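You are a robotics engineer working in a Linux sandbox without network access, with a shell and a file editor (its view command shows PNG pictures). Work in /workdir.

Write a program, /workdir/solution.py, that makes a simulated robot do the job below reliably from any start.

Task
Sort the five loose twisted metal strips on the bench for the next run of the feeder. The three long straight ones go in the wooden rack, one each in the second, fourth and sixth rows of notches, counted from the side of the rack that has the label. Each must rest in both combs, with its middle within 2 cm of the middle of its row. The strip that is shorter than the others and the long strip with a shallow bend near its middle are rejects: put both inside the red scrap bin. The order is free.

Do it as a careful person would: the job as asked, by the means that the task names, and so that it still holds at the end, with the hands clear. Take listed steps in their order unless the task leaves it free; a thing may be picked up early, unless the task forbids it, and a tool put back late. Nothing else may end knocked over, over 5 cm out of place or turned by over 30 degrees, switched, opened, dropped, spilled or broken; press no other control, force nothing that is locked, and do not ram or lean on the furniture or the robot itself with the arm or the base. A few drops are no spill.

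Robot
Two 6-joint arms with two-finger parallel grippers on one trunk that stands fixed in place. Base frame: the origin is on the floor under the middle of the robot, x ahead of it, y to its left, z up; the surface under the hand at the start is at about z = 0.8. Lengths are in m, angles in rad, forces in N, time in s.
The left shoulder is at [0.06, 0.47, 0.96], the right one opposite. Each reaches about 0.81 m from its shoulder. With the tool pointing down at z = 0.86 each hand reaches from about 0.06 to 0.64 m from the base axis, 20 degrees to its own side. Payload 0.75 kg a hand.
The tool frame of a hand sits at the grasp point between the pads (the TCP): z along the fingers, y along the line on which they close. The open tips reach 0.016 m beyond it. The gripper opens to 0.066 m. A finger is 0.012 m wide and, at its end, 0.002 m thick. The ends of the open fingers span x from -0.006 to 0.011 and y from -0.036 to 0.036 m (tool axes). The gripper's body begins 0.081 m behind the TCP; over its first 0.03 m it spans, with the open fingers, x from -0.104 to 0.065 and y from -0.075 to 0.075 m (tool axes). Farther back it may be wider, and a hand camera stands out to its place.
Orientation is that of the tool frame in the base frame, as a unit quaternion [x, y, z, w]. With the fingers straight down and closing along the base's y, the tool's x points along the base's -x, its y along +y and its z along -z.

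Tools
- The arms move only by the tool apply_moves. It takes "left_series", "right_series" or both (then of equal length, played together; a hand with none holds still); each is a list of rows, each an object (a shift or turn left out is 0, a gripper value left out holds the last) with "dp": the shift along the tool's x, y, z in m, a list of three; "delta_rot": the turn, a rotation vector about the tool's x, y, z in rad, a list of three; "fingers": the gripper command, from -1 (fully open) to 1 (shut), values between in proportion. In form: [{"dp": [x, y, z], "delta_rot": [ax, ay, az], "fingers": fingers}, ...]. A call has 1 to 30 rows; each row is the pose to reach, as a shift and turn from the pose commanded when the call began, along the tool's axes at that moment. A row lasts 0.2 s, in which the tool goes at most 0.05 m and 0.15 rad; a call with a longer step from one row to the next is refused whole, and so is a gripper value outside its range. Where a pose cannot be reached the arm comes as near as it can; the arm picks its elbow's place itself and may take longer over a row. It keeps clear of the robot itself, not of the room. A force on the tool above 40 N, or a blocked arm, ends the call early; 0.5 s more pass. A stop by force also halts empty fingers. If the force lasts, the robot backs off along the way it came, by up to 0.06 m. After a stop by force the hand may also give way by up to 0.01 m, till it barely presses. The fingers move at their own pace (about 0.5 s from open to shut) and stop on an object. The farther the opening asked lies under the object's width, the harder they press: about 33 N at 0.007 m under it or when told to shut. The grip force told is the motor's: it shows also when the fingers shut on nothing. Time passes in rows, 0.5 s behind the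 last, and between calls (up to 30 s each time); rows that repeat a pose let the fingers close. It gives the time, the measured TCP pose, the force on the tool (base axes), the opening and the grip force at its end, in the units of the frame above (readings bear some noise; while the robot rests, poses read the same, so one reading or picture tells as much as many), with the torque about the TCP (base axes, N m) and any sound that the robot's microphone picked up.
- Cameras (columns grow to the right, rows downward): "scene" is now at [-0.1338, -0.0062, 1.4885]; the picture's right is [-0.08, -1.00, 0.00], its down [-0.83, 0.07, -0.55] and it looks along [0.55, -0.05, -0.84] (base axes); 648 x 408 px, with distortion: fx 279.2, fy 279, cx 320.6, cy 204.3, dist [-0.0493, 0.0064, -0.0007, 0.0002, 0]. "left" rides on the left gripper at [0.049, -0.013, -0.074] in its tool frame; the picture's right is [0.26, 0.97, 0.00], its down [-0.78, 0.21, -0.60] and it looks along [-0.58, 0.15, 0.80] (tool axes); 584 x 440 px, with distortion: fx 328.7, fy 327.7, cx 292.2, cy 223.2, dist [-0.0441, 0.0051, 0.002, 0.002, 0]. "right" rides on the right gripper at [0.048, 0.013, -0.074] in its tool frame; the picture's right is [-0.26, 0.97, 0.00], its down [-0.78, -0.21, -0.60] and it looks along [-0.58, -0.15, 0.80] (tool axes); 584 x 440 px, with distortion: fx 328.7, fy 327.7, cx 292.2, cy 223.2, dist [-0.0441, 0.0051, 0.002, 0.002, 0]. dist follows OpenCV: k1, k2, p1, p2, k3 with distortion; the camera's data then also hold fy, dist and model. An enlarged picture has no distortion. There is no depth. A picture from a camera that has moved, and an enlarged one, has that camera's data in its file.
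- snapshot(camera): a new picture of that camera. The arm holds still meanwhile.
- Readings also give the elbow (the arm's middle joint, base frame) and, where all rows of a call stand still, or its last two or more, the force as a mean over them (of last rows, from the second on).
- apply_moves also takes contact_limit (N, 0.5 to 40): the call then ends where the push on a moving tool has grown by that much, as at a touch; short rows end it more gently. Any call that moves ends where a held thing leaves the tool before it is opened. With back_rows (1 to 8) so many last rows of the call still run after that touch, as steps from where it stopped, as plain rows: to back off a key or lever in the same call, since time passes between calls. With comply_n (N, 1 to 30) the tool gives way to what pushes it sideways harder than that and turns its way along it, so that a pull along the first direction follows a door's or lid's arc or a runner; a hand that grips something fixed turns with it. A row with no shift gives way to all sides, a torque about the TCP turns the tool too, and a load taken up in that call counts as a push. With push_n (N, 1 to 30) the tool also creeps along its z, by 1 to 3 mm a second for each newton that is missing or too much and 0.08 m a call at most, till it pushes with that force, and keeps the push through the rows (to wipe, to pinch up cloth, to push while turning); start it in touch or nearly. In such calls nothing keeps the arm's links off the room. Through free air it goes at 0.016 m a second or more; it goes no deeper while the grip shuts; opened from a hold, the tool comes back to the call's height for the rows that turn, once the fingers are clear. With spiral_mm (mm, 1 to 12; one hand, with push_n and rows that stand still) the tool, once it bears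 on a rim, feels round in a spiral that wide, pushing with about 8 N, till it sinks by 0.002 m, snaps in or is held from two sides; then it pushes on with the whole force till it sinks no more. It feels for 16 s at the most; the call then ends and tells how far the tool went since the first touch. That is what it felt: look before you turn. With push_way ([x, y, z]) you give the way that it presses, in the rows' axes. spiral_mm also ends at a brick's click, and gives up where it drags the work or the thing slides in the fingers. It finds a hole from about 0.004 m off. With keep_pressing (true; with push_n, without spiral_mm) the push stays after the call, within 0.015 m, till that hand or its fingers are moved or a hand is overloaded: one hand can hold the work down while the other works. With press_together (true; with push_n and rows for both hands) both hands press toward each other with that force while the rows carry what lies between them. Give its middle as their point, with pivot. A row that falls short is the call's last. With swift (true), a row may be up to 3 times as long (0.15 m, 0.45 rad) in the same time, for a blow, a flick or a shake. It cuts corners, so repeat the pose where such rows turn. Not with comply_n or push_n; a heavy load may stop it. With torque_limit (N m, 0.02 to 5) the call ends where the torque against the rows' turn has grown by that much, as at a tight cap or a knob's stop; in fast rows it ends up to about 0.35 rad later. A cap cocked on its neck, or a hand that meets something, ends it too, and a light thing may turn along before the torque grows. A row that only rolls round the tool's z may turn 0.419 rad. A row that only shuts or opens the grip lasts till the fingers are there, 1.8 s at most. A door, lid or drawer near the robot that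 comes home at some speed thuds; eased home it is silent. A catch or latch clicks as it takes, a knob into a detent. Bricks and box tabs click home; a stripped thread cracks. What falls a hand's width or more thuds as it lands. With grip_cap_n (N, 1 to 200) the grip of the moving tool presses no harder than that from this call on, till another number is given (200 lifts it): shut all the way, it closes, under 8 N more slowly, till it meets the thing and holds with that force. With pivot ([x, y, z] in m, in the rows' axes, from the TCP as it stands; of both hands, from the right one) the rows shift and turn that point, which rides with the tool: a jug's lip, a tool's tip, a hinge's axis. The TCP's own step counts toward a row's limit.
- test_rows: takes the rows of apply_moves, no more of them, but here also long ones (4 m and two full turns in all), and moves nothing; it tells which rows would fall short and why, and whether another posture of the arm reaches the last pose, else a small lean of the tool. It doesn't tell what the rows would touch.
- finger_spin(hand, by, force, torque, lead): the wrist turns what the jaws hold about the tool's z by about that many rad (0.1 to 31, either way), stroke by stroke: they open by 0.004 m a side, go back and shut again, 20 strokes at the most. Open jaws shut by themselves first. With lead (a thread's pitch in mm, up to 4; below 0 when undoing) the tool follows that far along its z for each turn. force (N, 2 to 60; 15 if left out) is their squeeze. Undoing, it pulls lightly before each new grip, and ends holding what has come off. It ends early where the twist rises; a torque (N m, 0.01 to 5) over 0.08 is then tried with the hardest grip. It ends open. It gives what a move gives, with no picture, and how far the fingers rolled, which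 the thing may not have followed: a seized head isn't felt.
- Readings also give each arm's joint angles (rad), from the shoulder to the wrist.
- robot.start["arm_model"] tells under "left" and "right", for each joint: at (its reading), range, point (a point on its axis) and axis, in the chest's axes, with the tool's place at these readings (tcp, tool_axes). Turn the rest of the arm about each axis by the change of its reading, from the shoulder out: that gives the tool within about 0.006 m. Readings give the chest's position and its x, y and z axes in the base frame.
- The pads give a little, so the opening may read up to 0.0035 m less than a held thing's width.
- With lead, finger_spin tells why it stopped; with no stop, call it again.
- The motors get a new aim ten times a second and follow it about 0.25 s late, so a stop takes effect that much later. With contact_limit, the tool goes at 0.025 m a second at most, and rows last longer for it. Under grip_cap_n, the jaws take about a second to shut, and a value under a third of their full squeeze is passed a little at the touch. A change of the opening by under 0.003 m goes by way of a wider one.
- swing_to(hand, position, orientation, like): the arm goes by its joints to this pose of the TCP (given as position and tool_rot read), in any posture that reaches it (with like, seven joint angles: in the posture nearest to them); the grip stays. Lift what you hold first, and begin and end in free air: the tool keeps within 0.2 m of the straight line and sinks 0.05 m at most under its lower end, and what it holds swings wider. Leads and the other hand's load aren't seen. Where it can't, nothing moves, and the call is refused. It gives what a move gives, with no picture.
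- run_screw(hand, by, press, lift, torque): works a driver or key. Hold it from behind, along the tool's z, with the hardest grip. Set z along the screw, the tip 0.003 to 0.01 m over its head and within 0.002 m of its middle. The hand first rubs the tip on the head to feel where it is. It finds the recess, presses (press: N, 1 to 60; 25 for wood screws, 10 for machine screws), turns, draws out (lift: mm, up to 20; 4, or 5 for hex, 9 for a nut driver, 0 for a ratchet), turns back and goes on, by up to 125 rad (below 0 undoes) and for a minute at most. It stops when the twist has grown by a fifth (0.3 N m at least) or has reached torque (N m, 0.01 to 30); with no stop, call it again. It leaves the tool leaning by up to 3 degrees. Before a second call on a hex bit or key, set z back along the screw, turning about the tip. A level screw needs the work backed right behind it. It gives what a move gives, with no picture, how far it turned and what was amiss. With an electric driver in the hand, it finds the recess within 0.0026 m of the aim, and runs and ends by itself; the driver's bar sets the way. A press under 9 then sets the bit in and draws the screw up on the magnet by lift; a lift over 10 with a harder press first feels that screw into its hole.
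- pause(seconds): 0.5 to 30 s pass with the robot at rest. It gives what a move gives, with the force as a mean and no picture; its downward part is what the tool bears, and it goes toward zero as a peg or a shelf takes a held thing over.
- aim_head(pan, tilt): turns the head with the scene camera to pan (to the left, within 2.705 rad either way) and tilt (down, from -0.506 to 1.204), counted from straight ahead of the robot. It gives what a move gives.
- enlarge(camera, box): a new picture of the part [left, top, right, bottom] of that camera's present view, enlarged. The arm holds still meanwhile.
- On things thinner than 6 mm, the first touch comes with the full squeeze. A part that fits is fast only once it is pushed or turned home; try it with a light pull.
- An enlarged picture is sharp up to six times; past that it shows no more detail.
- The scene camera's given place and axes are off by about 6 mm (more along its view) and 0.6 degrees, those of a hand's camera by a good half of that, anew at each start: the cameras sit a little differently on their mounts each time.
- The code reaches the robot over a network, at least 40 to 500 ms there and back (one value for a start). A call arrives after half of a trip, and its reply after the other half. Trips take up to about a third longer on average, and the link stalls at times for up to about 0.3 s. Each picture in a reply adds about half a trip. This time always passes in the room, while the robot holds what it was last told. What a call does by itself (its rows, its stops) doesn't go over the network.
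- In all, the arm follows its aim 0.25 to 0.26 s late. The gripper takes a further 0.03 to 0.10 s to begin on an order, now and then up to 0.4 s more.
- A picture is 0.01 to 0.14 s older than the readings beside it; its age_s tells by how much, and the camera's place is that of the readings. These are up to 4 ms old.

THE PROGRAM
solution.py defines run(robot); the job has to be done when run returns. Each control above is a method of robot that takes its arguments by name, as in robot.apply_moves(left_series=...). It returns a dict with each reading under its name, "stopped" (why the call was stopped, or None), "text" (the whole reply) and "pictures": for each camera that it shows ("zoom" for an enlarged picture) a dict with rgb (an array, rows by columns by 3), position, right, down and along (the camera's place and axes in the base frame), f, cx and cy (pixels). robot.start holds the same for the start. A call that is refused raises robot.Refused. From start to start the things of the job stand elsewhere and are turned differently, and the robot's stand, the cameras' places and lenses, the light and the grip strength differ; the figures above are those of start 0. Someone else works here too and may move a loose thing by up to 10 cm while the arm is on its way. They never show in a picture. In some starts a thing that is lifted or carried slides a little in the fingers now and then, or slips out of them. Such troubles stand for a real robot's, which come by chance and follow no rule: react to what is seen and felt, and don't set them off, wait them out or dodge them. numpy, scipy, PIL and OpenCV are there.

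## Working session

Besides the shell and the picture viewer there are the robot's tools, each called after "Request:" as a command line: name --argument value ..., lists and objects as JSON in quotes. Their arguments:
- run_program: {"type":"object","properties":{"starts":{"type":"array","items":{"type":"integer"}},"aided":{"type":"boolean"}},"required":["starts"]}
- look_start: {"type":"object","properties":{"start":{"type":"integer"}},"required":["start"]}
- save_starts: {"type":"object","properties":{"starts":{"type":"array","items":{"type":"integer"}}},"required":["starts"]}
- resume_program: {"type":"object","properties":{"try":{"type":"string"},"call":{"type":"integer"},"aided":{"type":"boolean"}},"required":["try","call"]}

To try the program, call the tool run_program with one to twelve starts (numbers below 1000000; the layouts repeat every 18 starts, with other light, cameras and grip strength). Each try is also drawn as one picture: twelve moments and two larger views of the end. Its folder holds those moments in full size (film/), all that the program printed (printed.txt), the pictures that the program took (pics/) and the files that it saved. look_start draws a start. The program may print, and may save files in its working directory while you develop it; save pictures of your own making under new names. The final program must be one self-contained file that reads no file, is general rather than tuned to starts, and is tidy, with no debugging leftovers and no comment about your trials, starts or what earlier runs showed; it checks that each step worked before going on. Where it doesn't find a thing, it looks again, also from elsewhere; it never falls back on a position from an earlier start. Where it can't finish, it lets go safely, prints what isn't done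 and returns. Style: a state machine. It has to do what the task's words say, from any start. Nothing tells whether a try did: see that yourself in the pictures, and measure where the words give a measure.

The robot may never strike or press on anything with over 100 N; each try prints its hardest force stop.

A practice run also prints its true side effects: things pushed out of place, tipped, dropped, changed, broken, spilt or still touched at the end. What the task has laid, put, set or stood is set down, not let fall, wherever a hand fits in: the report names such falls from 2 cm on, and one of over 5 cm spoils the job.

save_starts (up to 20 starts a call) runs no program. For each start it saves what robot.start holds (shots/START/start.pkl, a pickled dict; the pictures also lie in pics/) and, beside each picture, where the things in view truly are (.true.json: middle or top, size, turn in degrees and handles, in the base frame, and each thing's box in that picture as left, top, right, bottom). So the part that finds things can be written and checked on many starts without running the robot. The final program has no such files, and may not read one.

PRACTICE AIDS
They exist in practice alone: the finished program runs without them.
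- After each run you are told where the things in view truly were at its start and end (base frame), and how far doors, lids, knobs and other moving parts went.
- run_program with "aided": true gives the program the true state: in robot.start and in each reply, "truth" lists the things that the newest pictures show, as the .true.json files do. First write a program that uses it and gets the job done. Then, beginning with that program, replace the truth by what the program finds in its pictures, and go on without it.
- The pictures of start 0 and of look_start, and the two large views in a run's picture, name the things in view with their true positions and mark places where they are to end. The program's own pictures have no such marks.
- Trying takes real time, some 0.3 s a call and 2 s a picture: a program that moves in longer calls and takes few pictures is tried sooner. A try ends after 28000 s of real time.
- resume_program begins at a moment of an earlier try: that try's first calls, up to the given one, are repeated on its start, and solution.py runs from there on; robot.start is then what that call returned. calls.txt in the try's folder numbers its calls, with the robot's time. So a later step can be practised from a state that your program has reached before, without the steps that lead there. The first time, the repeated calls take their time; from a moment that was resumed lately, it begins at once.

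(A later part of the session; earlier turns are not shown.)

View /workdir/pics/m0.png

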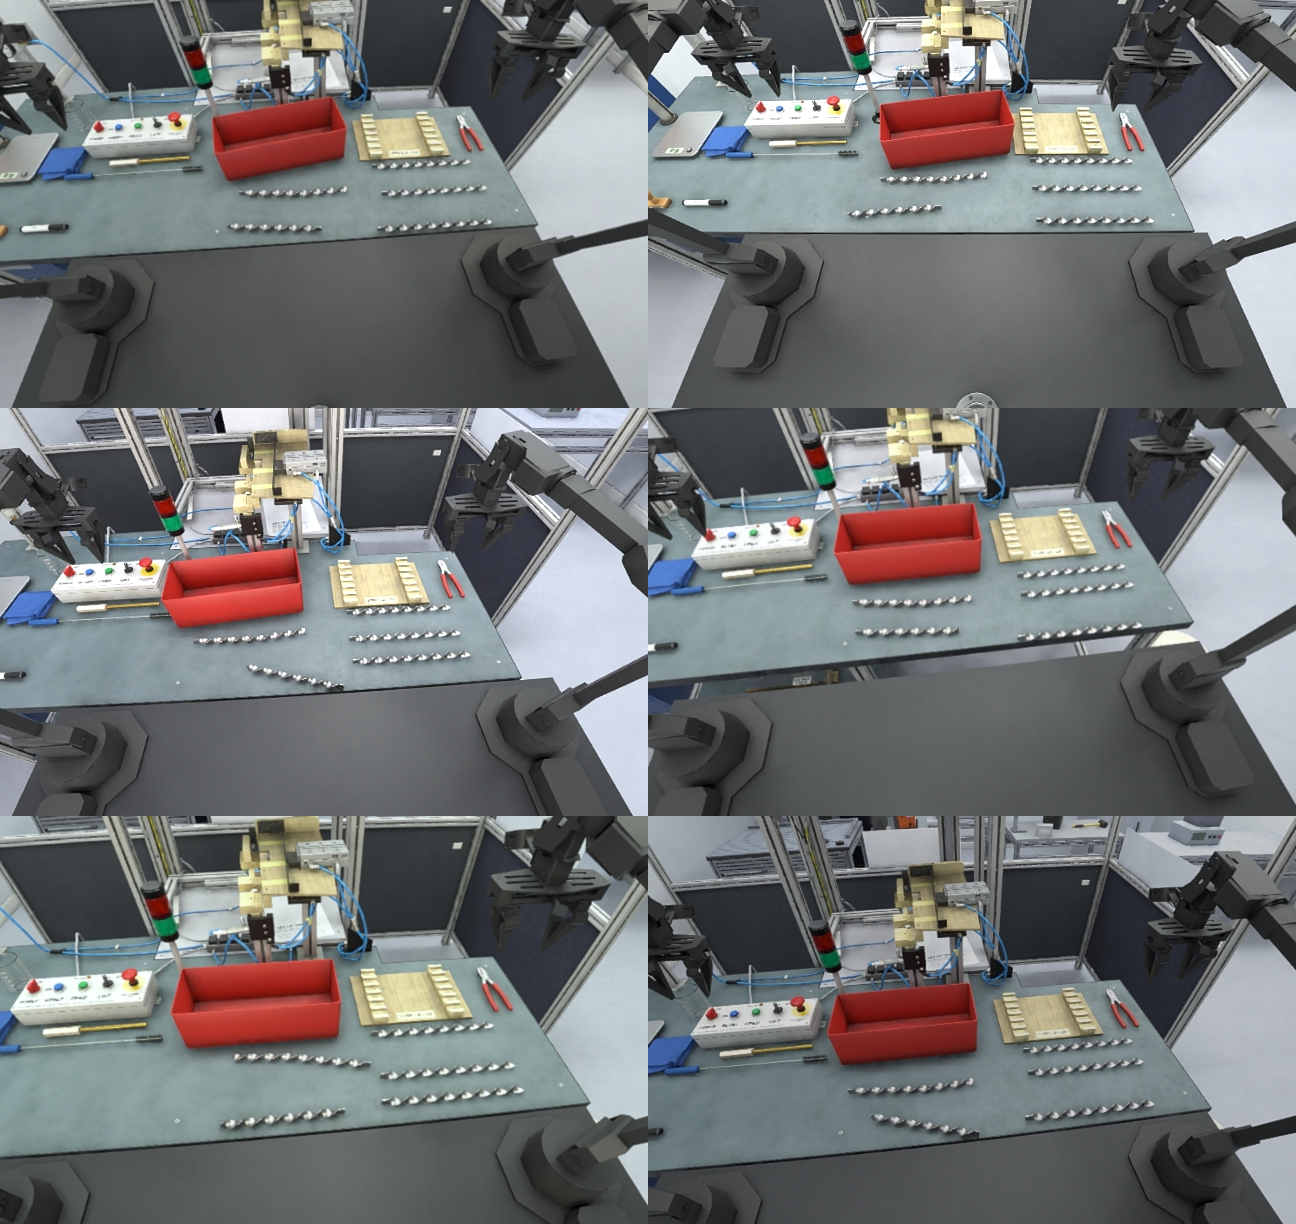

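View /workdir/pics/m1.png

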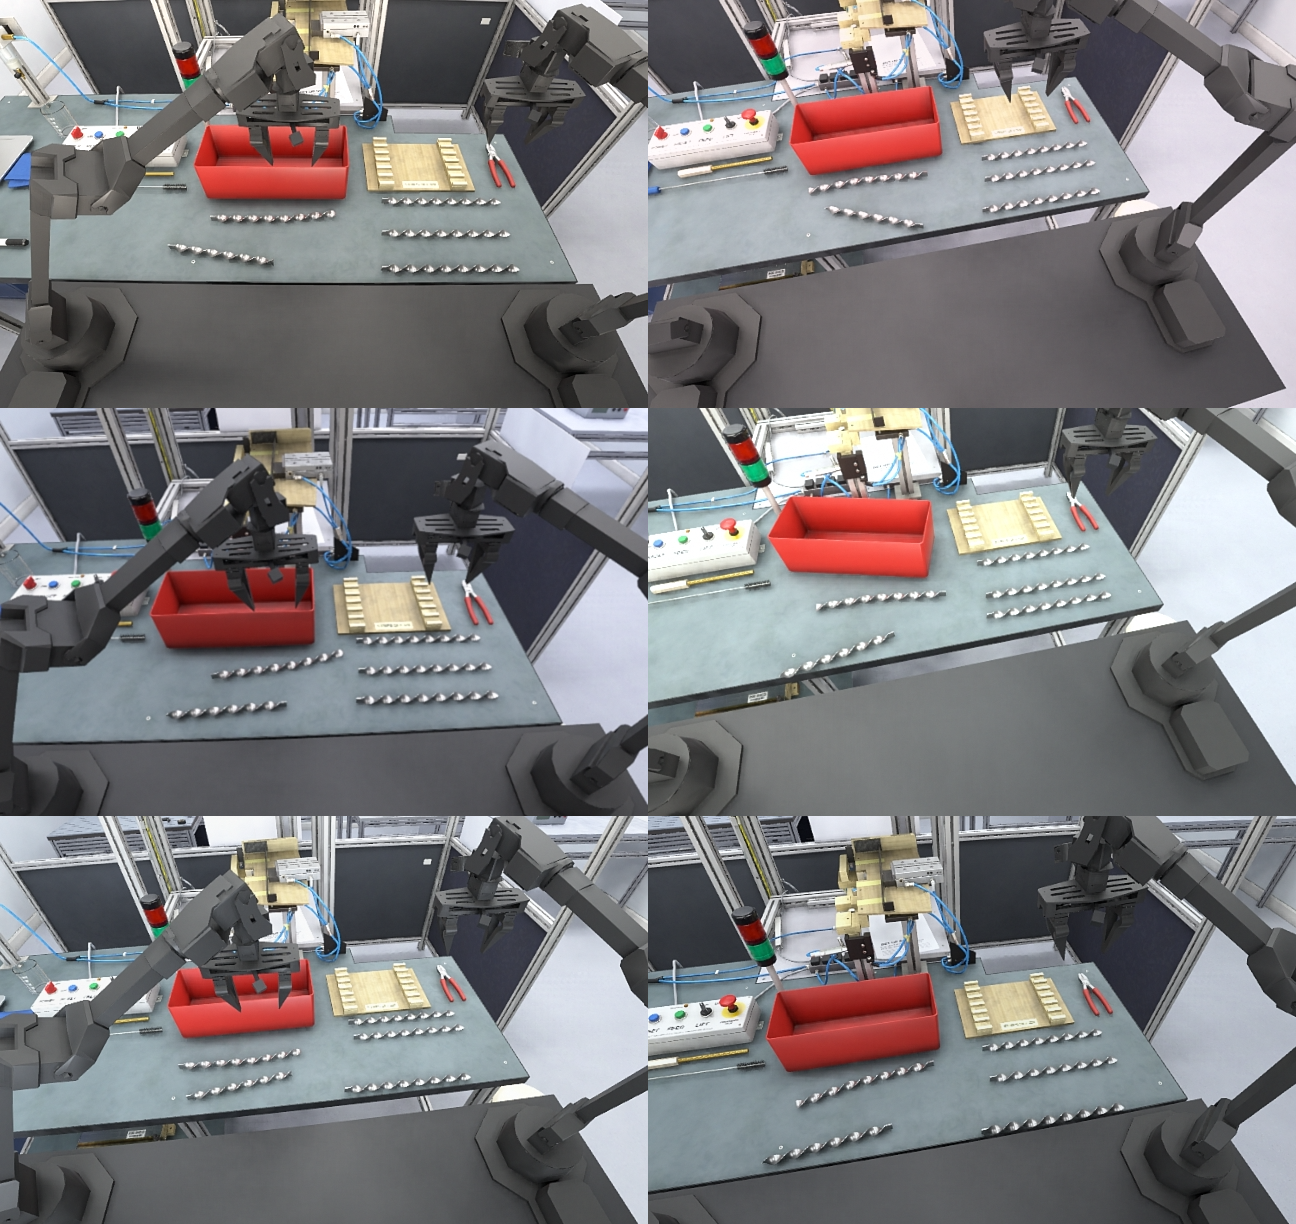

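View /workdir/pics/m2.png

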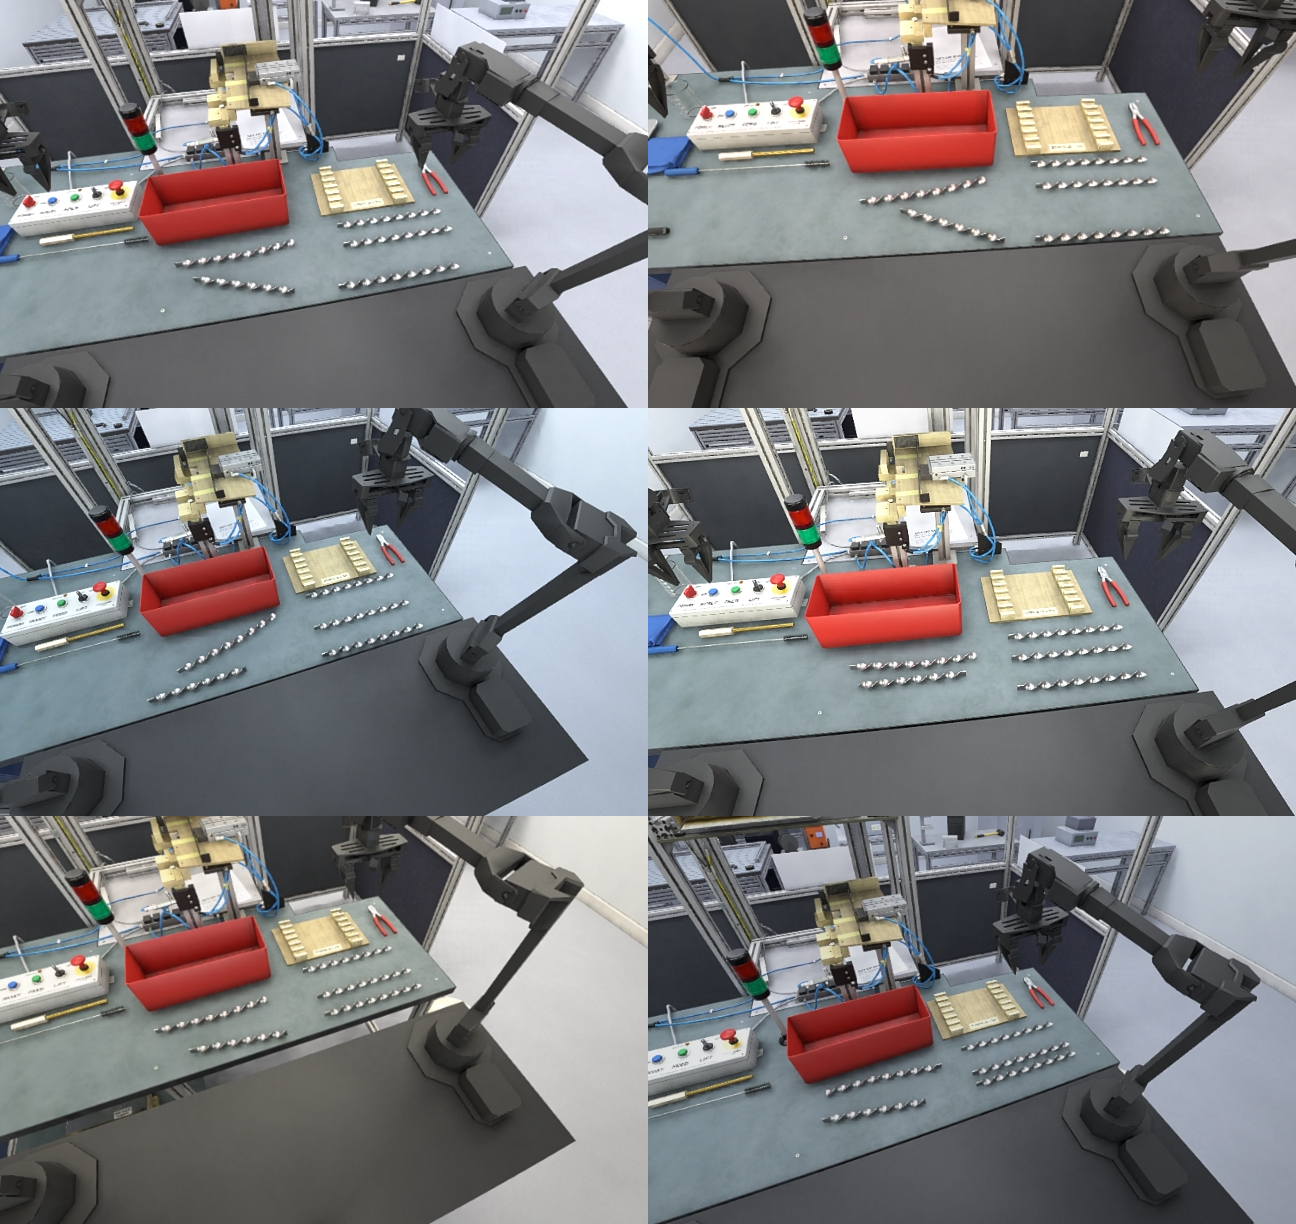

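```bash
mkdir -p /workdir/dev; cd /workdir; cat > dev/base.py <<'EOF'
import numpy as np, pickle
from scipy.spatial.transform import Rotation as Rot
def down(yaw):
    """fingers down, tool x along heading yaw"""
    c,s=np.cos(yaw),np.sin(yaw)
    return np.array([[c,s,0],[s,-c,0],[0,0,-1.]])
class Arm:
    def __init__(s,robot,hand,r):
        s.robot=robot; s.hand=hand; s.read(r); s.p=s.mp.copy(); s.R=s.mR.copy()
    def read(s,r):
        s.mp=np.array(r[s.hand+'_position']); s.mR=Rot.from_quat(r[s.hand+'_tool_rot']).as_matrix(); s.r=r
    def rows(s,p,R,step=0.04,rstep=0.12,hold=1,fingers=None):
        d=s.R.T@(np.array(p)-s.p); rv=Rot.from_matrix(s.R.T@R).as_rotvec()
        n=max(1,int(np.ceil(max(np.linalg.norm(d)/step,np.linalg.norm(rv)/rstep))))
        rows=[{'dp':list(map(float,d*k/n)),'delta_rot':list(map(float,rv*k/n))} for k in list(range(1,n+1))+[n]*hold]
        if fingers is not None:
            for r in rows: r['fingers']=fingers
        return rows
    def go(s,p,R=None,step=0.04,rstep=0.12,hold=1,fingers=None,**kw):
        R=s.R if R is None else R
        r=s.robot.apply_moves(**{s.hand+'_series':s.rows(p,R,step,rstep,hold,fingers)},**kw)
        s.p=np.array(p,float); s.R=R; s.read(r)
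        print(s.hand,'t',r['time'],'cmd',np.round(s.p,4),'err mm',np.round((s.mp-s.p)*1000,1),'rot deg',np.round(np.degrees(Rot.from_matrix(s.mR@s.R.T).as_rotvec()),2),'F',r[s.hand+'_force'],'w',r[s.hand+'_gripper_width'],r[s.hand+'_finger_force'],r['stopped'],list(r['pictures']))
        return r
def proj(pic,P):
    d=np.asarray(P)-pic['position']; z=d@pic['along']; x=d@pic['right']/z; y=d@pic['down']/z
    if 'dist' in pic:
        k1,k2,p1,p2,k3=pic['dist']; r2=x*x+y*y; k=1+k1*r2+k2*r2*r2
        x,y=x*k+2*p1*x*y+p2*(r2+2*x*x),y*k+p1*(r2+2*y*y)+2*p2*x*y
    return np.stack([pic['f']*x+pic['cx'],pic.get('fy',pic['f'])*y+pic['cy']],-1)
EOF
cat > dev/ex1.py <<'EOF'
def run(robot):
    log=[]
    R=Arm(robot,'right',robot.start); L=Arm(robot,'left',robot.start)
    def zoom(cam,pic,P,w,h):
        u,v=proj(pic,P)
        r=robot.enlarge(camera=cam,box=[int(u-w/2),int(v-h/2),int(u+w/2),int(v+h/2)]); log.append(r)
        print(r['text']); print({k:(v if k!='rgb' else v.shape) for k,v in r['pictures']['zoom'].items()})
    sc=robot.start['pictures']['scene']
    zoom('scene',sc,[0.55,-0.33,0.81],120,76)
    zoom('scene',sc,[0.42,-0.12,0.81],330,200)
    zoom('scene',sc,[0.532,0.068,0.86],170,110)
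    r=R.go([0.58,-0.33,1.0],down(np.pi/2+np.pi*0)) if False else None
    for yaw in (np.pi/2,-np.pi/2):
        print(robot.test_rows(right_series=[{'dp':list(R.R.T@(np.array([0.69,-0.33,0.84])-R.p)),'delta_rot':list(Rot.from_matrix(R.R.T@down(yaw)).as_rotvec())}])['text'])
    r=R.go([0.58,-0.33,1.0],down(-np.pi/2)); log.append(r); print(r['text']); print(r.keys())
    r=robot.snapshot(camera='right'); log.append(r); print(r['text'])
    r=R.go([0.58,-0.33,0.92]); log.append(r)
    r=robot.snapshot(camera='right'); log.append(r)
    r=R.go([0.58,-0.33,0.87]); log.append(r)
    r=robot.snapshot(camera='right'); log.append(r)
    zoom('scene',sc,[0.58,-0.33,0.90],170,130)
    r=R.go([0.58,-0.33,0.87],fingers=0.4,hold=3); log.append(r)
    zoom('scene',sc,[0.58,-0.33,0.90],170,130)
    r=R.go([0.58,-0.42,0.95],fingers=-1); log.append(r)
    r=robot.snapshot(camera='right'); log.append(r)
    r=R.go([0.44,-0.42,0.92],fingers=-1); log.append(r)
    r=robot.snapshot(camera='right'); log.append(r)
    pickle.dump(log,open('log.pkl','wb'))
EOF
cat dev/base.py dev/ex1.py > solution.py
```

```text
(no output)
```

Request:
run_program --starts '[0]' --aided true

```text
start 0: the program ran to its end; ended at 12 s after 18 calls; force stops 0; side effects: none; picture: runs/002_start0/film.png
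truly, at the start (base frame, m): twisted metal strip middle [0.44, -0.373, 0.809], turned -90.0 degrees; sixth rack groove top [0.64, -0.33, 0.824], turned -90.0 degrees; twisted metal strip middle [0.334, -0.383, 0.809], turned -90.0 degrees; fourth rack groove top [0.58, -0.33, 0.824], turned -90.0 degrees; twisted metal strip middle [0.218, -0.349, 0.809], turned -90.0 degrees; second rack groove top [0.52, -0.33, 0.824], turned -90.0 degrees; short twisted strip middle [0.244, 0.092, 0.809], turned 84.0 degrees; red scrap bin middle [0.532, 0.068, 0.862], turned -170.0 degrees; bent twisted strip middle [0.364, 0.035, 0.809], turned -95.0 degrees; second tube brush tuft middle [0.471, 0.352, 0.814], slid to -0.0 (shut 0.0, open 0.002); first tube brush tuft middle [0.479, 0.352, 0.814], slid to -0.0 (shut 0.0, open 0.002); third tube brush tuft middle [0.471, 0.352, 0.806], slid to -0.0 (shut 0.0, open 0.002); brass push rod middle [0.524, 0.5, 0.81], turned -89.0 degrees; red emergency stop middle [0.628, 0.408, 0.892], slid to 0.0 (shut 0.0, open 0.008); black lift switch middle [0.628, 0.475, 0.876], turned to 0.0 degrees (shut 0.0, open 60.0); wooden strip rack middle [0.565, -0.33, 0.816], turned -90.0 degrees
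truly, at the end (base frame, m): twisted metal strip middle [0.44, -0.373, 0.809], turned -90.0 degrees; sixth rack groove top [0.64, -0.33, 0.824], turned -90.0 degrees; twisted metal strip middle [0.334, -0.383, 0.809], turned -90.0 degrees; fourth rack groove top [0.58, -0.33, 0.824], turned -90.0 degrees; twisted metal strip middle [0.218, -0.349, 0.809], turned -90.0 degrees; second rack groove top [0.52, -0.33, 0.824], turned -90.0 degrees; short twisted strip middle [0.244, 0.092, 0.809], turned 84.0 degrees; red scrap bin middle [0.532, 0.068, 0.862], turned -170.0 degrees; bent twisted strip middle [0.364, 0.035, 0.809], turned -95.0 degrees; wooden strip rack middle [0.565, -0.33, 0.816], turned -90.0 degrees; pliers middle [0.571, -0.583, 0.808], turned 0.0 degrees; second tube brush tuft middle [0.471, 0.352, 0.814], slid to -0.0 (shut 0.0, open 0.002); first tube brush tuft middle [0.479, 0.352, 0.814], slid to -0.0 (shut 0.0, open 0.002); third tube brush tuft middle [0.471, 0.352, 0.806], slid to -0.0 (shut 0.0, open 0.002); brass push rod middle [0.524, 0.5, 0.81], turned -89.0 degrees; red emergency stop middle [0.628, 0.408, 0.892], slid to 0.0 (shut 0.0, open 0.008)
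truly, parts that move: second tube brush tuft slides from 0 (shut) to 2 (open) mm: -0 at the start, -0 to -0 on the way, -0 at the end; first tube brush tuft slides from 0 (shut) to 2 (open) mm: -0 at the start, -0 to -0 on the way, -0 at the end; third tube brush tuft slides from 0 (shut) to 2 (open) mm: -0 at the start, -0 to -0 on the way, -0 at the end; red emergency stop slides from 0 (shut) to 8 (open) mm: 0 at the start, 0 to 0 on the way, 0 at the end; black lift switch turns from 0 (shut) to 60 (open) degrees: 0 at the start, 0 to 0 on the way, 0 at the end; black pusher bar slides from 0 (shut) to 68 (open) mm: 0 at the start, 0 to 0 on the way, 0 at the end
001, 1.0, -0.001, -0.003]
left_force: [-2.6, -0.1, -2.7]
left_wrist_torque: [0.06, -0.18, 0.01]
left_gripper_width: 0.0662
left_finger_force: 0.0
left_joint angles: [-0.002, -0.342, 0.0, 1.606, 0.002, 1.883, -0.003]
left_elbow: [0.0139, 0.471, 1.2599]
right_position: [0.5799, -0.3312, 0.9998]
right_tool_rot: [-0.705, 0.71, 0.002, -0.003]
right_force: [-24.4, -7.6, -7.9]
right_wrist_torque: [-0.09, -0.03, -0.05]
right_gripper_width: 0.0661
right_finger_force: 0.0
right_joint angles: [0.26, 0.731, 0.0, 0.651, 0.002, 1.766, -1.304]
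right_elbow: [0.2974, -0.4079, 1.1425]
right joints allow a turn about the tool's z of: [4.363, -1.745]
chest position: [-0.0001, 0.0001, 0.96]
chest axes: [[1.0, 0.0, 0.0], [0.0, 1.0, 0.0], [0.0, 0.0, 1.0]]
head pan, tilt: [-0.084, 0.991]
dict_keys(['stopped', 'text', 'time', 'left_position', 'left_tool_rot', 'left_force', 'left_wrist_torque', 'left_gripper_width', 'left_finger_force', 'left_joint angles', 'left_elbow', 'right_position', 'right_tool_rot', 'right_force', 'right_wrist_torque', 'right_gripper_width', 'right_finger_force', 'right_joint angles', 'right_elbow', "right joints allow a turn about the tool's z of", 'chest position', 'chest axes', 'head pan, tilt', 'truth', 'pictures'])
taken
right t 5.3 cmd [ 0.58 -0.33  0.92] err mm [  0.1  -1.  -19.4] rot deg [-0.49  2.27 -0.49] F [32.5, 9.4, 1.4] w 0.0661 0.1 None []
right t 6.6 cmd [ 0.58 -0.33  0.87] err mm [ 1.2 -0.8 -2.5] rot deg [-0.    0.49 -0.32] F [13.6, 3.1, 3.7] w 0.0661 0.2 None []
3.04 times; it has an f, cx and cy of its own
{'position': array([-0.1338, -0.0062,  1.4885]), 'right': array([-0.0833, -0.9965,  0.    ]), 'down': array([-0.8334,  0.0697, -0.5482]), 'along': array([ 0.5463, -0.0457, -0.8363]), 'f': 850.1, 'cx': 71.4, 'cy': 490.7, 'age_s': 0.092, 'rgb': (411, 648, 3)}
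right t 8.4 cmd [ 0.58 -0.33  0.87] err mm [ 0.  -0.3 -5.9] rot deg [-0.    0.65 -0.16] F [15.0, 3.8, 3.0] w 0.0202 0.0 None []
3.04 times; it has an f, cx and cy of its own
{'position': array([-0.1338, -0.0062,  1.4885]), 'right': array([-0.0833, -0.9965,  0.    ]), 'down': array([-0.8334,  0.0697, -0.5482]), 'along': array([ 0.5463, -0.0457, -0.8363]), 'f': 850.1, 'cx': 71.4, 'cy': 490.7, 'age_s': 0.094, 'rgb': (411, 648, 3)}
right t 10.1 cmd [ 0.58 -0.42  0.95] err mm [ -2.2   1.1 -23. ] rot deg [-0.08  2.51 -0.16] F [-3.5, 0.5, -9.7] w 0.066 0.1 None []
right t 11.7 cmd [ 0.44 -0.42  0.92] err mm [ 1.9 -0.4 -9.7] rot deg [-0.08  1.54 -0.  ] F [18.6, 0.1, -1.1] w 0.066 0.0 None []
```

```bash
cd /workdir/runs/002_start0; ls . pics film; cat calls.txt | cut -c1-200; grep -v -E "^(left_|right_|chest|head|time)" printed.txt | cut -c1-900 | head -30
```

```text
.:
calls.txt
film
film.png
log.pkl
pics
printed.txt
solution.py

film:
00_0s.png
01_0s.png
02_5s.png
03_5s.png
04_5s.png
05_5s.png
06_12s.png
07_12s.png
08_12s.png
09_12s.png
10_12s.png
11_12s.png

pics:
000_left.json
000_left.png
000_right.json
000_right.png
000_scene.json
000_scene.png
001_zoom.json
001_zoom.png
002_zoom.json
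002_zoom.png
003_zoom.json
003_zoom.png
007_right.json
007_right.png
010_right.json
010_right.png
012_right.json
012_right.png
013_zoom.json
013_zoom.png
015_zoom.json
015_zoom.png
017_right.json
017_right.png
020_right.json
020_right.png
1 0.1 s enlarge
2 0.2 s enlarge
3 0.3 s enlarge
4 0.4 s test_rows
5 0.5 s test_rows
6 4.0 s apply_moves
7 4.1 s snapshot
8 5.3 s apply_moves
9 5.4 s snapshot
10 6.6 s apply_moves
11 6.7 s snapshot
12 6.8 s enlarge
13 8.4 s apply_moves
14 8.4 s enlarge
15 10.1 s apply_moves
16 10.1 s snapshot
17 11.7 s apply_moves
18 11.8 s snapshot
5.28 times; it has an f, cx and cy of its own
{'position': array([-0.1338, -0.0062,  1.4885]), 'right': array([-0.0833, -0.9965,  0.    ]), 'down': array([-0.8334,  0.0697, -0.5482]), 'along': array([ 0.5463, -0.0457, -0.8363]), 'f': 1475.1, 'cx': -86.0, 'cy': 549.7, 'age_s': 0.116, 'rgb': (411, 648, 3)}
1.91 times; it has an f, cx and cy of its own
{'position': array([-0.1338, -0.0062,  1.4885]), 'right': array([-0.0834, -0.9965,  0.    ]), 'down': array([-0.8334,  0.0697, -0.5482]), 'along': array([ 0.5463, -0.0457, -0.8363]), 'f': 533.2, 'cx': 280.7, 'cy': 267.0, 'age_s': 0.116, 'rgb': (411, 648, 3)}
3.66 times; it has an f, cx and cy of its own
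{'position': array([-0.1338, -0.0062,  1.4885]), 'right': array([-0.0833, -0.9965,  0.    ]), 'down': array([-0.8334,  0.0697, -0.5482]), 'along': array([ 0.5463, -0.0457, -0.8363]), 'f': 1020.7, 'cx': 479.6, 'cy': 448.1, 'age_s': 0.093, 'rgb': (411, 648, 3)}
right hand would fall short: row 1 (row 1: the arm is stretched; short by 0.067 m and 0.209 rad; no clear posture reaches the last pose from here; it does with the tool turned by [0.0, -0.524, 0.0] rad about the base axes)
right hand would fall short: row 1 (row 1: the arm is stretched; short by 0.069 m and 0.209 rad; no clear posture reaches the last pose from here; it does with the tool turned by [0.0, -0.524, 0.0] rad about the base axes)
right t 4.0 cmd [ 0.58 -0.33  1.  ] err mm [-0.1 -1.2 -0.2] rot deg [-0.08  0.4  -0.4 ] F [-24.4, -7.6, -7.9] w 0.0661 0.0 None []
right joints allow a turn about the tool's z of: [4.363, -1.745]
dict_keys(['stopped', 'text', 'time', 'left_position', 'left_tool_rot', 'left_force', 'left_wrist_torque', 'left_gripper_width', 'left_finger_force', 'left_joint angles', 'left_elbow', 'right_position', 'right_tool_rot', 'right_force', 'right_wrist_torque', 'right_gripper_width', 'right_finger_force', 'right_joint angles', 'right_elbow', "right joints allow a turn about the tool's z of", 'chest position', 'chest axes', 'head pan, tilt', 'truth', 'pictures'])
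taken
right t 5.3 cmd [ 0.58 -0.33  0.92] err mm [  0.1  -1.  -19.4] rot deg [-0.49  2.27 -0.49] F [32.5, 9.4, 1.4] w 0.0661 0.1 None []
right t 6.6 cmd [ 0.58 -0.33  0.87] err mm [ 1.2 -0.8 -2.5] rot deg [-0.    0.49 -0.32] F [13.6, 3.1, 3.7] w 0.0661 0.2 None []
3.04 times; it has an f, cx and cy of its own
{'position': array([-0.1338, -0.0062,  1.4885]), 'right': array([-0.0833, -0.9965,  0.    ]), 'down': array([-0.8334,  0.0697, -0.5482]), 'along': array([ 0.5463, -0.0457, -0.8363]), 'f': 850.1, 'cx': 71.4, 'cy': 490.7, 'age_s': 0.092, 'rgb': (411, 648, 3)}
right t 8.4 cmd [ 0.58 -0.33  0.87] err mm [ 0.  -0.3 -5.9] rot deg [-0.    0.65 -0.16] F [15.0, 3.8, 3.0] w 0.0202 0.0 None []
3.04 times; it has an f, cx and cy of its own
{'position': array([-0.1338, -0.0062,  1.4885]), 'right': array([-0.0833, -0.9965,  0.    ]), 'down': array([-0.8334,  0.0697, -0.5482]), 'along': array([ 0.5463, -0.0457, -0.8363]), 'f': 850.1, 'cx': 71.4, 'cy': 490.7, 'age_s': 0.094, 'rgb': (411, 648, 3)}
right t 10.1 cmd [ 0.58 -0.42  0.95] err mm [ -2.2   1.1 -23. ] rot deg [-0.08  2.51 -0.16] F [-3.5, 0.5, -9.7] w 0.066 0.1 None []
right t 11.7 cmd [ 0.44 -0.42  0.92] err mm [ 1.9 -0.4 -9.7] rot deg [-0.08  1.54 -0.  ] F [18.6, 0.1, -1.1] w 0.066 0.0 None []
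```

```bash
cd /workdir; cat > dev/mont.py <<'EOF'
import sys
from PIL import Image
def mont(files,out,cols=2,scale=1.0):
    ims=[Image.open(f).convert('RGB') if isinstance(f,str) else Image.fromarray(f) for f in files]
    ims=[i.resize((int(i.width*scale),int(i.height*scale)),Image.LANCZOS) if scale!=1 else i for i in ims]
    w=max(i.width for i in ims); h=max(i.height for i in ims)
    rows=(len(ims)+cols-1)//cols
    M=Image.new('RGB',(w*cols,h*rows))
    for k,i in enumerate(ims): M.paste(i,((k%cols)*w,(k//cols)*h))
    M.save(out)
if __name__=='__main__':
    mont(sys.argv[4:],sys.argv[1],int(sys.argv[2]),float(sys.argv[3]))
EOF
P=runs/002_start0/pics; python3 dev/mont.py pics/a.png 2 1 $P/001_zoom.png $P/002_zoom.png $P/003_zoom.png $P/015_zoom.png;  python3 dev/mont.py pics/b.png 2 1 $P/007_right.png $P/012_right.png $P/017_right.png $P/020_right.png
```

```text
(no output)
```

View /workdir/pics/a.png

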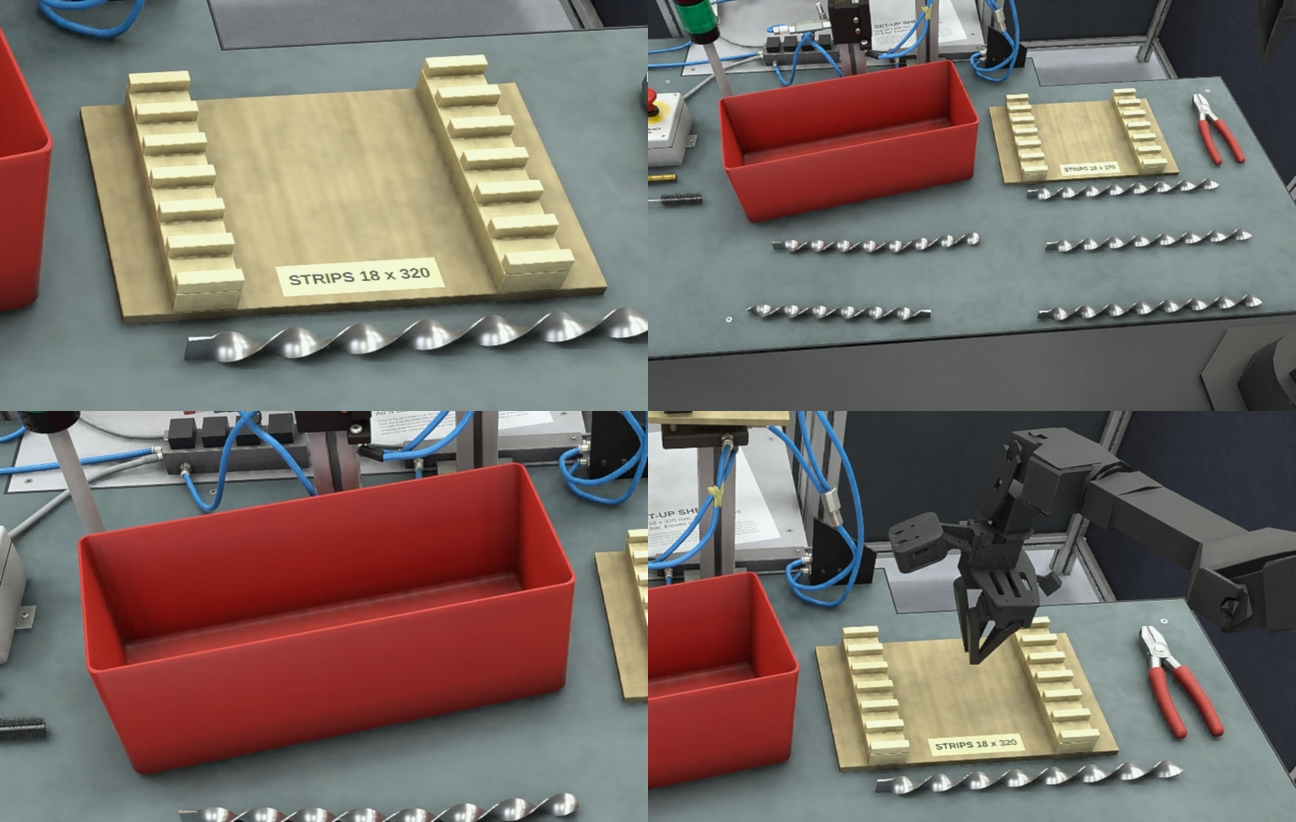

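View /workdir/pics/b.png

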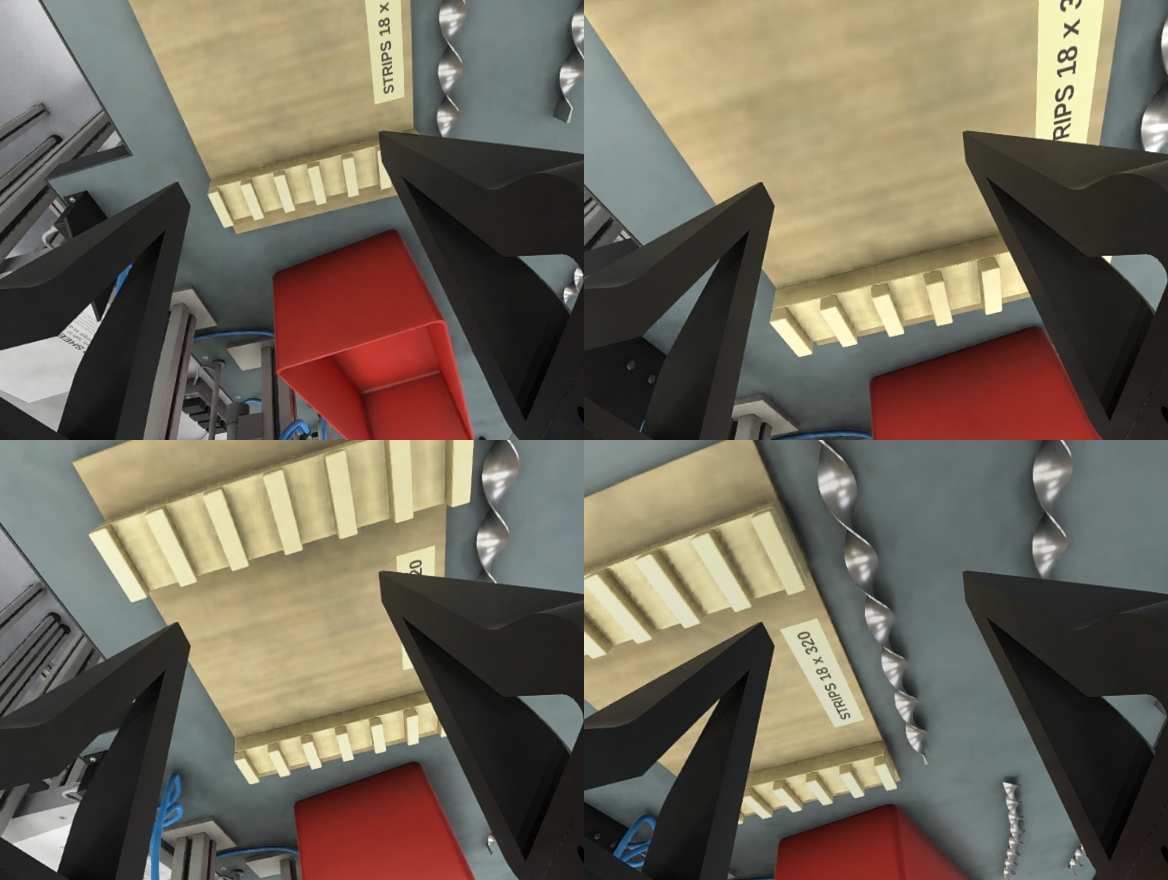

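```bash
cd /workdir; cat > dev/g1.py <<'EOF'
import sys; sys.path.insert(0,'dev')
from base import *
import cv2
from mont import mont
log=pickle.load(open('runs/002_start0/log.pkl','rb'))
pics=[p for r in log for p in r['pictures'].values()]
def box(c,h):
    c=np.array(c);h=np.array(h)
    V=np.array([[i,j,k] for i in(-1,1) for j in(-1,1) for k in(-1,1)])*h+c
    return [(V[a],V[b]) for a in range(8) for b in range(a) if bin(a^b).count('1')==1]
E=box([0.565,-0.33,0.804],[0.09,0.15,0.004])
for y in(-0.1,0.1):
    for k in range(7): E+=box([0.565+0.03*(k-3),-0.33+y,0.833],[0.004,0.02,0.0])
out=[]
for p in (pics[0],pics[3],pics[8]):
    im=p['rgb'].copy()
    for a,b in E:
        q=proj(p,np.linspace(a,b,8)); cv2.polylines(im,[np.int32(q*16)],False,(255,0,0),1,cv2.LINE_AA,4)
    out.append(im)
out.append(cv2.resize(pics[0]['rgb'][220:340,110:300],None,fx=3.4,fy=3.4,interpolation=cv2.INTER_CUBIC))
mont(out,'pics/a.png')
EOF
python3 dev/g1.py
```

```text
(no output)
```

View /workdir/pics/a.png

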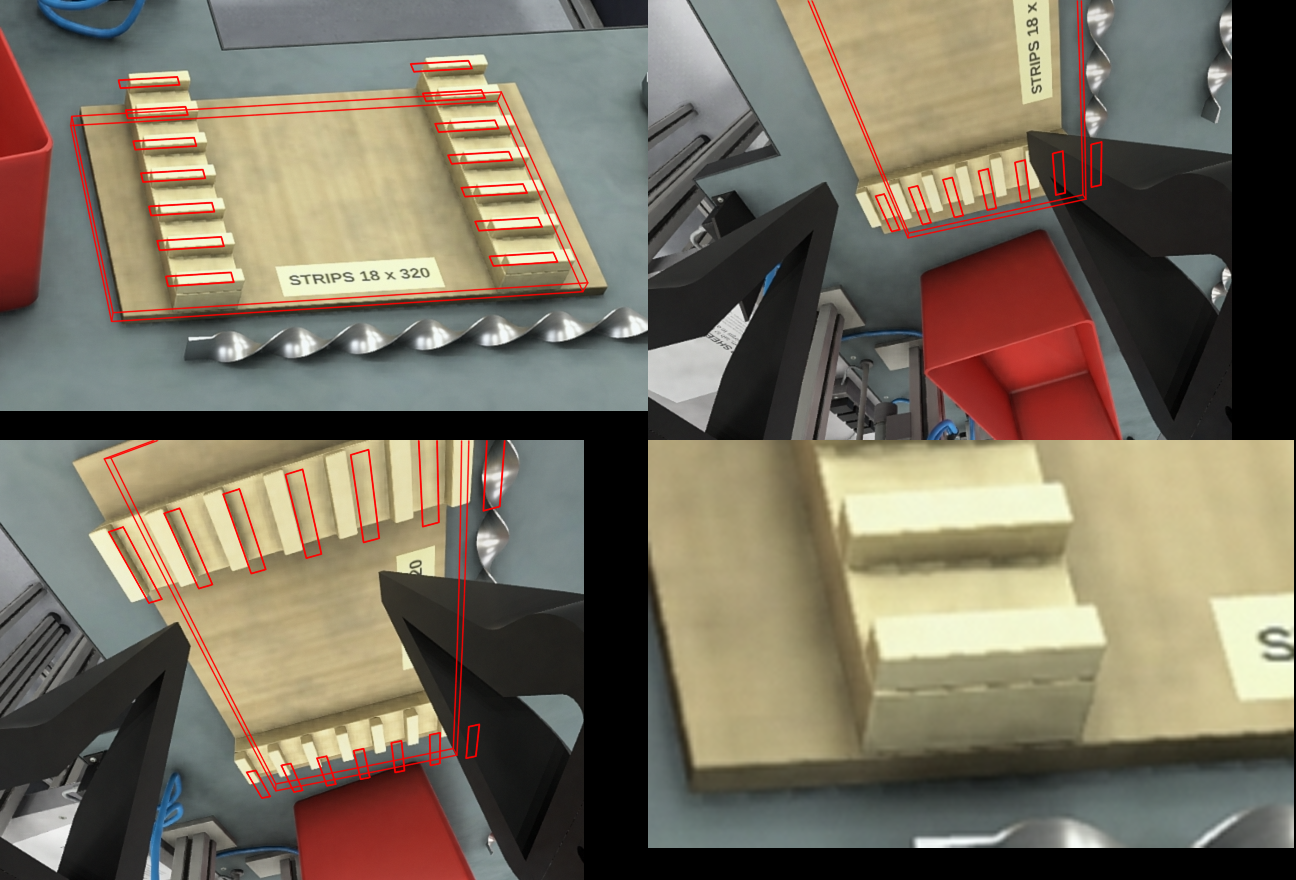

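```bash
cd /workdir; cat > dev/g2.py <<'EOF'
import sys; sys.path.insert(0,'dev')
from base import *
import cv2
from mont import mont
out=[]
for s in range(18):
    d=pickle.load(open(f'shots/{s}/start.pkl','rb'))
    for h in ('right','left'):
        p=d['pictures'][h]; P=np.array(d[h+'_position']); R=Rot.from_quat(d[h+'_tool_rot']).as_matrix()
        if s<6: print(s,h,np.round(R.T@(p['position']-P),4),np.round(R.T@p['along'],3),p['f'],p['fy'],p['cx'],p['cy'],p['dist'][:2],d[h+'_gripper_width'])
        if h=='right' and s<6:
            w=d[h+'_gripper_width']/2
            im=cv2.resize(p['rgb'][100:260,130:450],None,fx=2,fy=2,interpolation=cv2.INTER_CUBIC)
            for y in(-w,w):
                for x in(-0.006,0.006):
                    q=(proj(p,P+R@[x,y,0.016])-[130,100]+0.5)*2-0.5
                    cv2.circle(im,tuple(np.int32(q)),2,(255,0,0) if x>0 else (0,255,0),-1)
            out.append(im)
mont(out,'pics/a.png')
EOF
python3 dev/g2.py
```

```text
0 right [ 0.0482  0.0136 -0.0744] [-0.577 -0.153  0.802] 328.7 327.7 292.2 223.2 [-0.0441  0.0051] 0.0661
0 left [ 0.0488 -0.0129 -0.0741] [-0.577  0.153  0.802] 328.7 327.7 292.2 223.2 [-0.0441  0.0051] 0.0662
1 right [ 0.0478  0.0132 -0.0742] [-0.579 -0.154  0.801] 328.7 327.7 292.2 223.2 [-0.0441  0.0051] 0.0656
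1 left [ 0.0488 -0.0129 -0.0741] [-0.578  0.153  0.802] 328.7 327.7 292.2 223.2 [-0.0441  0.0051] 0.0659
2 right [ 0.0481  0.0123 -0.0742] [-0.576 -0.151  0.804] 328.7 327.7 292.2 223.2 [-0.0441  0.0051] 0.0658
2 left [ 0.0484 -0.0129 -0.074 ] [-0.575  0.154  0.804] 328.7 327.7 292.2 223.2 [-0.0441  0.0051] 0.0659
3 right [ 0.049   0.0136 -0.0739] [-0.577 -0.151  0.803] 328.7 327.7 292.2 223.2 [-0.0441  0.0051] 0.0659
3 left [ 0.0485 -0.0128 -0.0743] [-0.577  0.154  0.802] 328.7 327.7 292.2 223.2 [-0.0441  0.0051] 0.0659
4 right [ 0.049   0.0123 -0.074 ] [-0.577 -0.152  0.803] 328.7 327.7 292.2 223.2 [-0.0441  0.0051] 0.0661
4 left [ 0.0483 -0.0131 -0.0741] [-0.577  0.152  0.803] 328.7 327.7 292.2 223.2 [-0.0441  0.0051] 0.066
5 right [ 0.0487  0.0134 -0.0743] [-0.577 -0.154  0.802] 328.7 327.7 292.2 223.2 [-0.0441  0.0051] 0.066
5 left [ 0.0489 -0.0131 -0.0741] [-0.576  0.152  0.803] 328.7 327.7 292.2 223.2 [-0.0441  0.0051] 0.0662
```

View /workdir/pics/a.png

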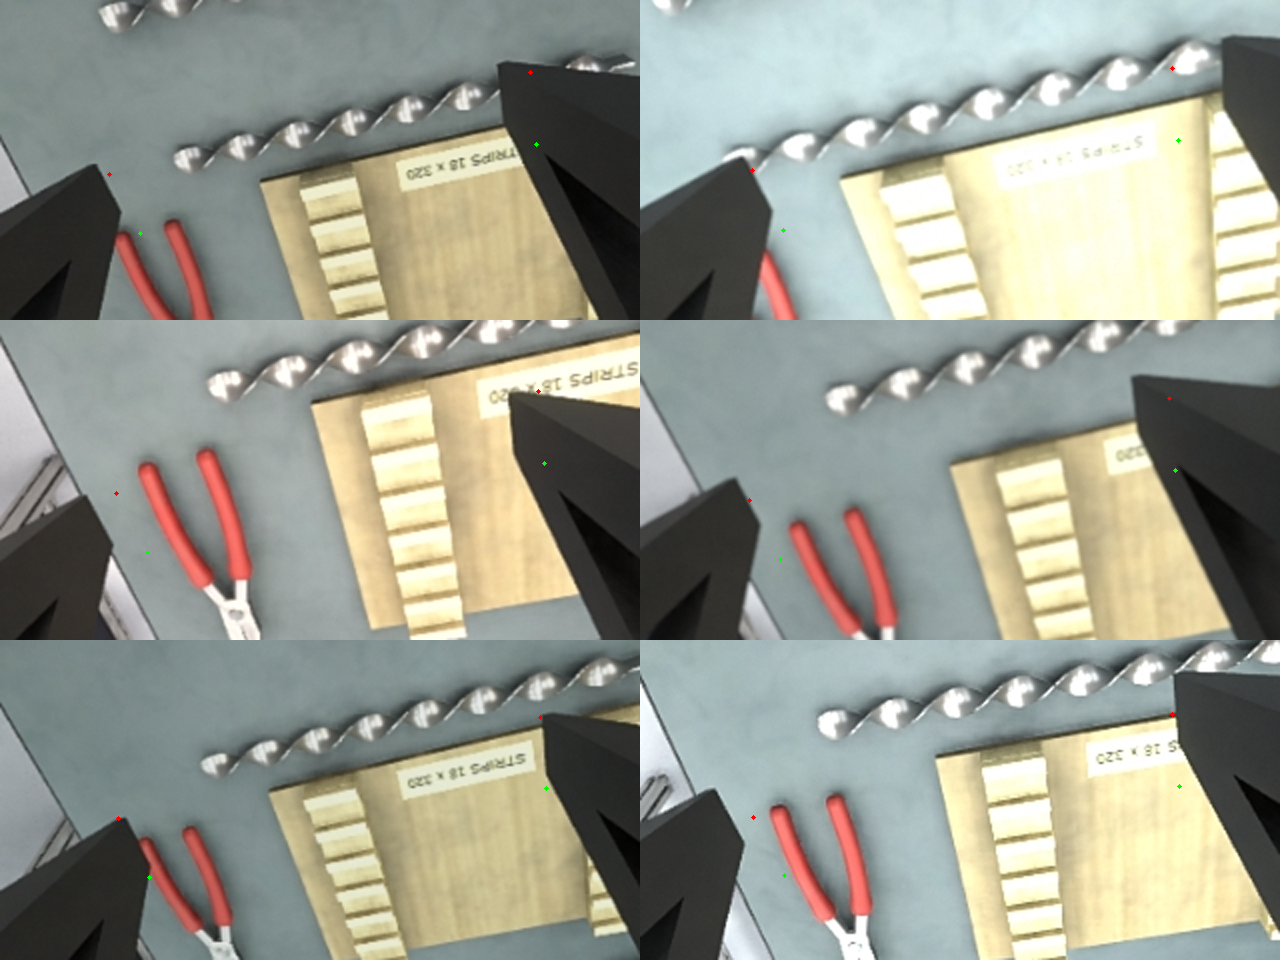

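```bash
cd /workdir; cat >> dev/base.py <<'EOF'
def pose(yaw,roll=0.,pitch=0.):
    """roll>0: fingers point away from robot (about the strip axis)"""
    R=down(yaw)
    ax=R[:,0]; s=-np.sign(ax[1])
    return Rot.from_rotvec(ax*roll*s).as_matrix()@R@Rot.from_rotvec([0,pitch,0]).as_matrix()
EOF
cat > dev/ex2.py <<'EOF'
def run(robot):
    log=[]
    R=Arm(robot,'right',robot.start)
    T={t['name']:t for t in robot.start['truth']} if isinstance(robot.start['truth'],list) else {t['name']:t for t in robot.start['truth']['things']}
    g=np.array(T['fourth rack groove']['top'])
    def zoom(cam,pic,P,w,h,tag):
        u,v=proj(pic,P)
        r=robot.enlarge(camera=cam,box=[int(u-w/2),int(v-h/2),int(u+w/2),int(v+h/2)]); log.append((tag,r))
    def snap(tag):
        r=robot.snapshot(camera='right'); log.append((tag,{**R.r,**r}))
    robot.aim_head(pan=-0.3,tilt=0.75)
    sc=robot.snapshot(camera='scene')['pictures']['scene']
    zoom('scene',sc,g-[0.015,0,0],120,76,'rack')
    Y=-np.pi/2; d=np.radians
    R.go([0.33,g[1]+0.1,1.0],pose(Y),hold=3)
    for f in(-1,-0.4,0.1,0.7):
        R.go(R.p,fingers=f,hold=4); snap(('open',f))
    R.go(R.p,fingers=-1,hold=3)
    for tag,p,Q in [('a',g+[-0.06,-0.1,0.12],pose(Y)),('a',g+[-0.06,0,0.12],pose(Y,d(20))),('a',g+[0,0,0.12],pose(Y,d(30))),('a',g+[0.06,0,0.12],pose(Y,d(30))),
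                    ('b',g+[0.06,0,0.06],pose(Y,d(30))),('b',g+[0.0,0,0.06],pose(Y,d(30))),('b',g+[-0.06,0,0.06],pose(Y,d(30))),('b',g+[0.0,0,0.06],pose(Y,d(30))),
                    ('b',g+[0.0,0,0.06],pose(Y+0.1,d(30))),('b',g+[0.0,0,0.06],pose(Y,d(30))),('b',g+[0.0,0,0.06],pose(Y-0.1,d(30))),('b',g+[0.0,0,0.06],pose(Y,d(30))),
                    ('b',g+[0.0,0,0.06],pose(Y,d(30),0.1)),('b',g+[0.0,0,0.06],pose(Y,d(30))),('b',g+[0.0,0,0.06],pose(Y,d(30),-0.1)),('b',g+[0.0,0,0.06],pose(Y,d(30))),
                    ('b',g+[0.0,0,0.06],pose(Y,d(20))),('b',g+[-0.06,0,0.06],pose(Y,0))]:
        R.go(p,Q,hold=3,step=0.025); snap(tag)
    R.go(g+[0,0,0.06],pose(Y,d(30)),fingers=0.7,hold=3); snap('closed')
    zoom('scene',sc,g+[-0.02,0,0.05],150,100,'grip')
    print('steps')
    for dd in [(0,0,0)]*3+[(0,0,.002)]*8+[(0,0,-.002)]*10+[(.002,0,0)]*5+[(-.002,0,0)]*7+[(0,.002,0)]*4+[(0,-.002,0)]*5:
        R.go(R.p+dd,hold=1)
    R.go([0.3,-0.2,1.1],pose(Y),fingers=-1,hold=2)
    zoom('scene',sc,[0.3,-0.2,1.18],250,170,'grip')
    R.go([0.3,-0.2,1.1],down(-np.pi),fingers=0.7,hold=2)
    zoom('scene',sc,[0.3,-0.2,1.18],250,170,'grip')
    pickle.dump(log,open('log.pkl','wb'))
EOF
cat dev/base.py dev/ex2.py > solution.py
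```

```text
(no output)
```

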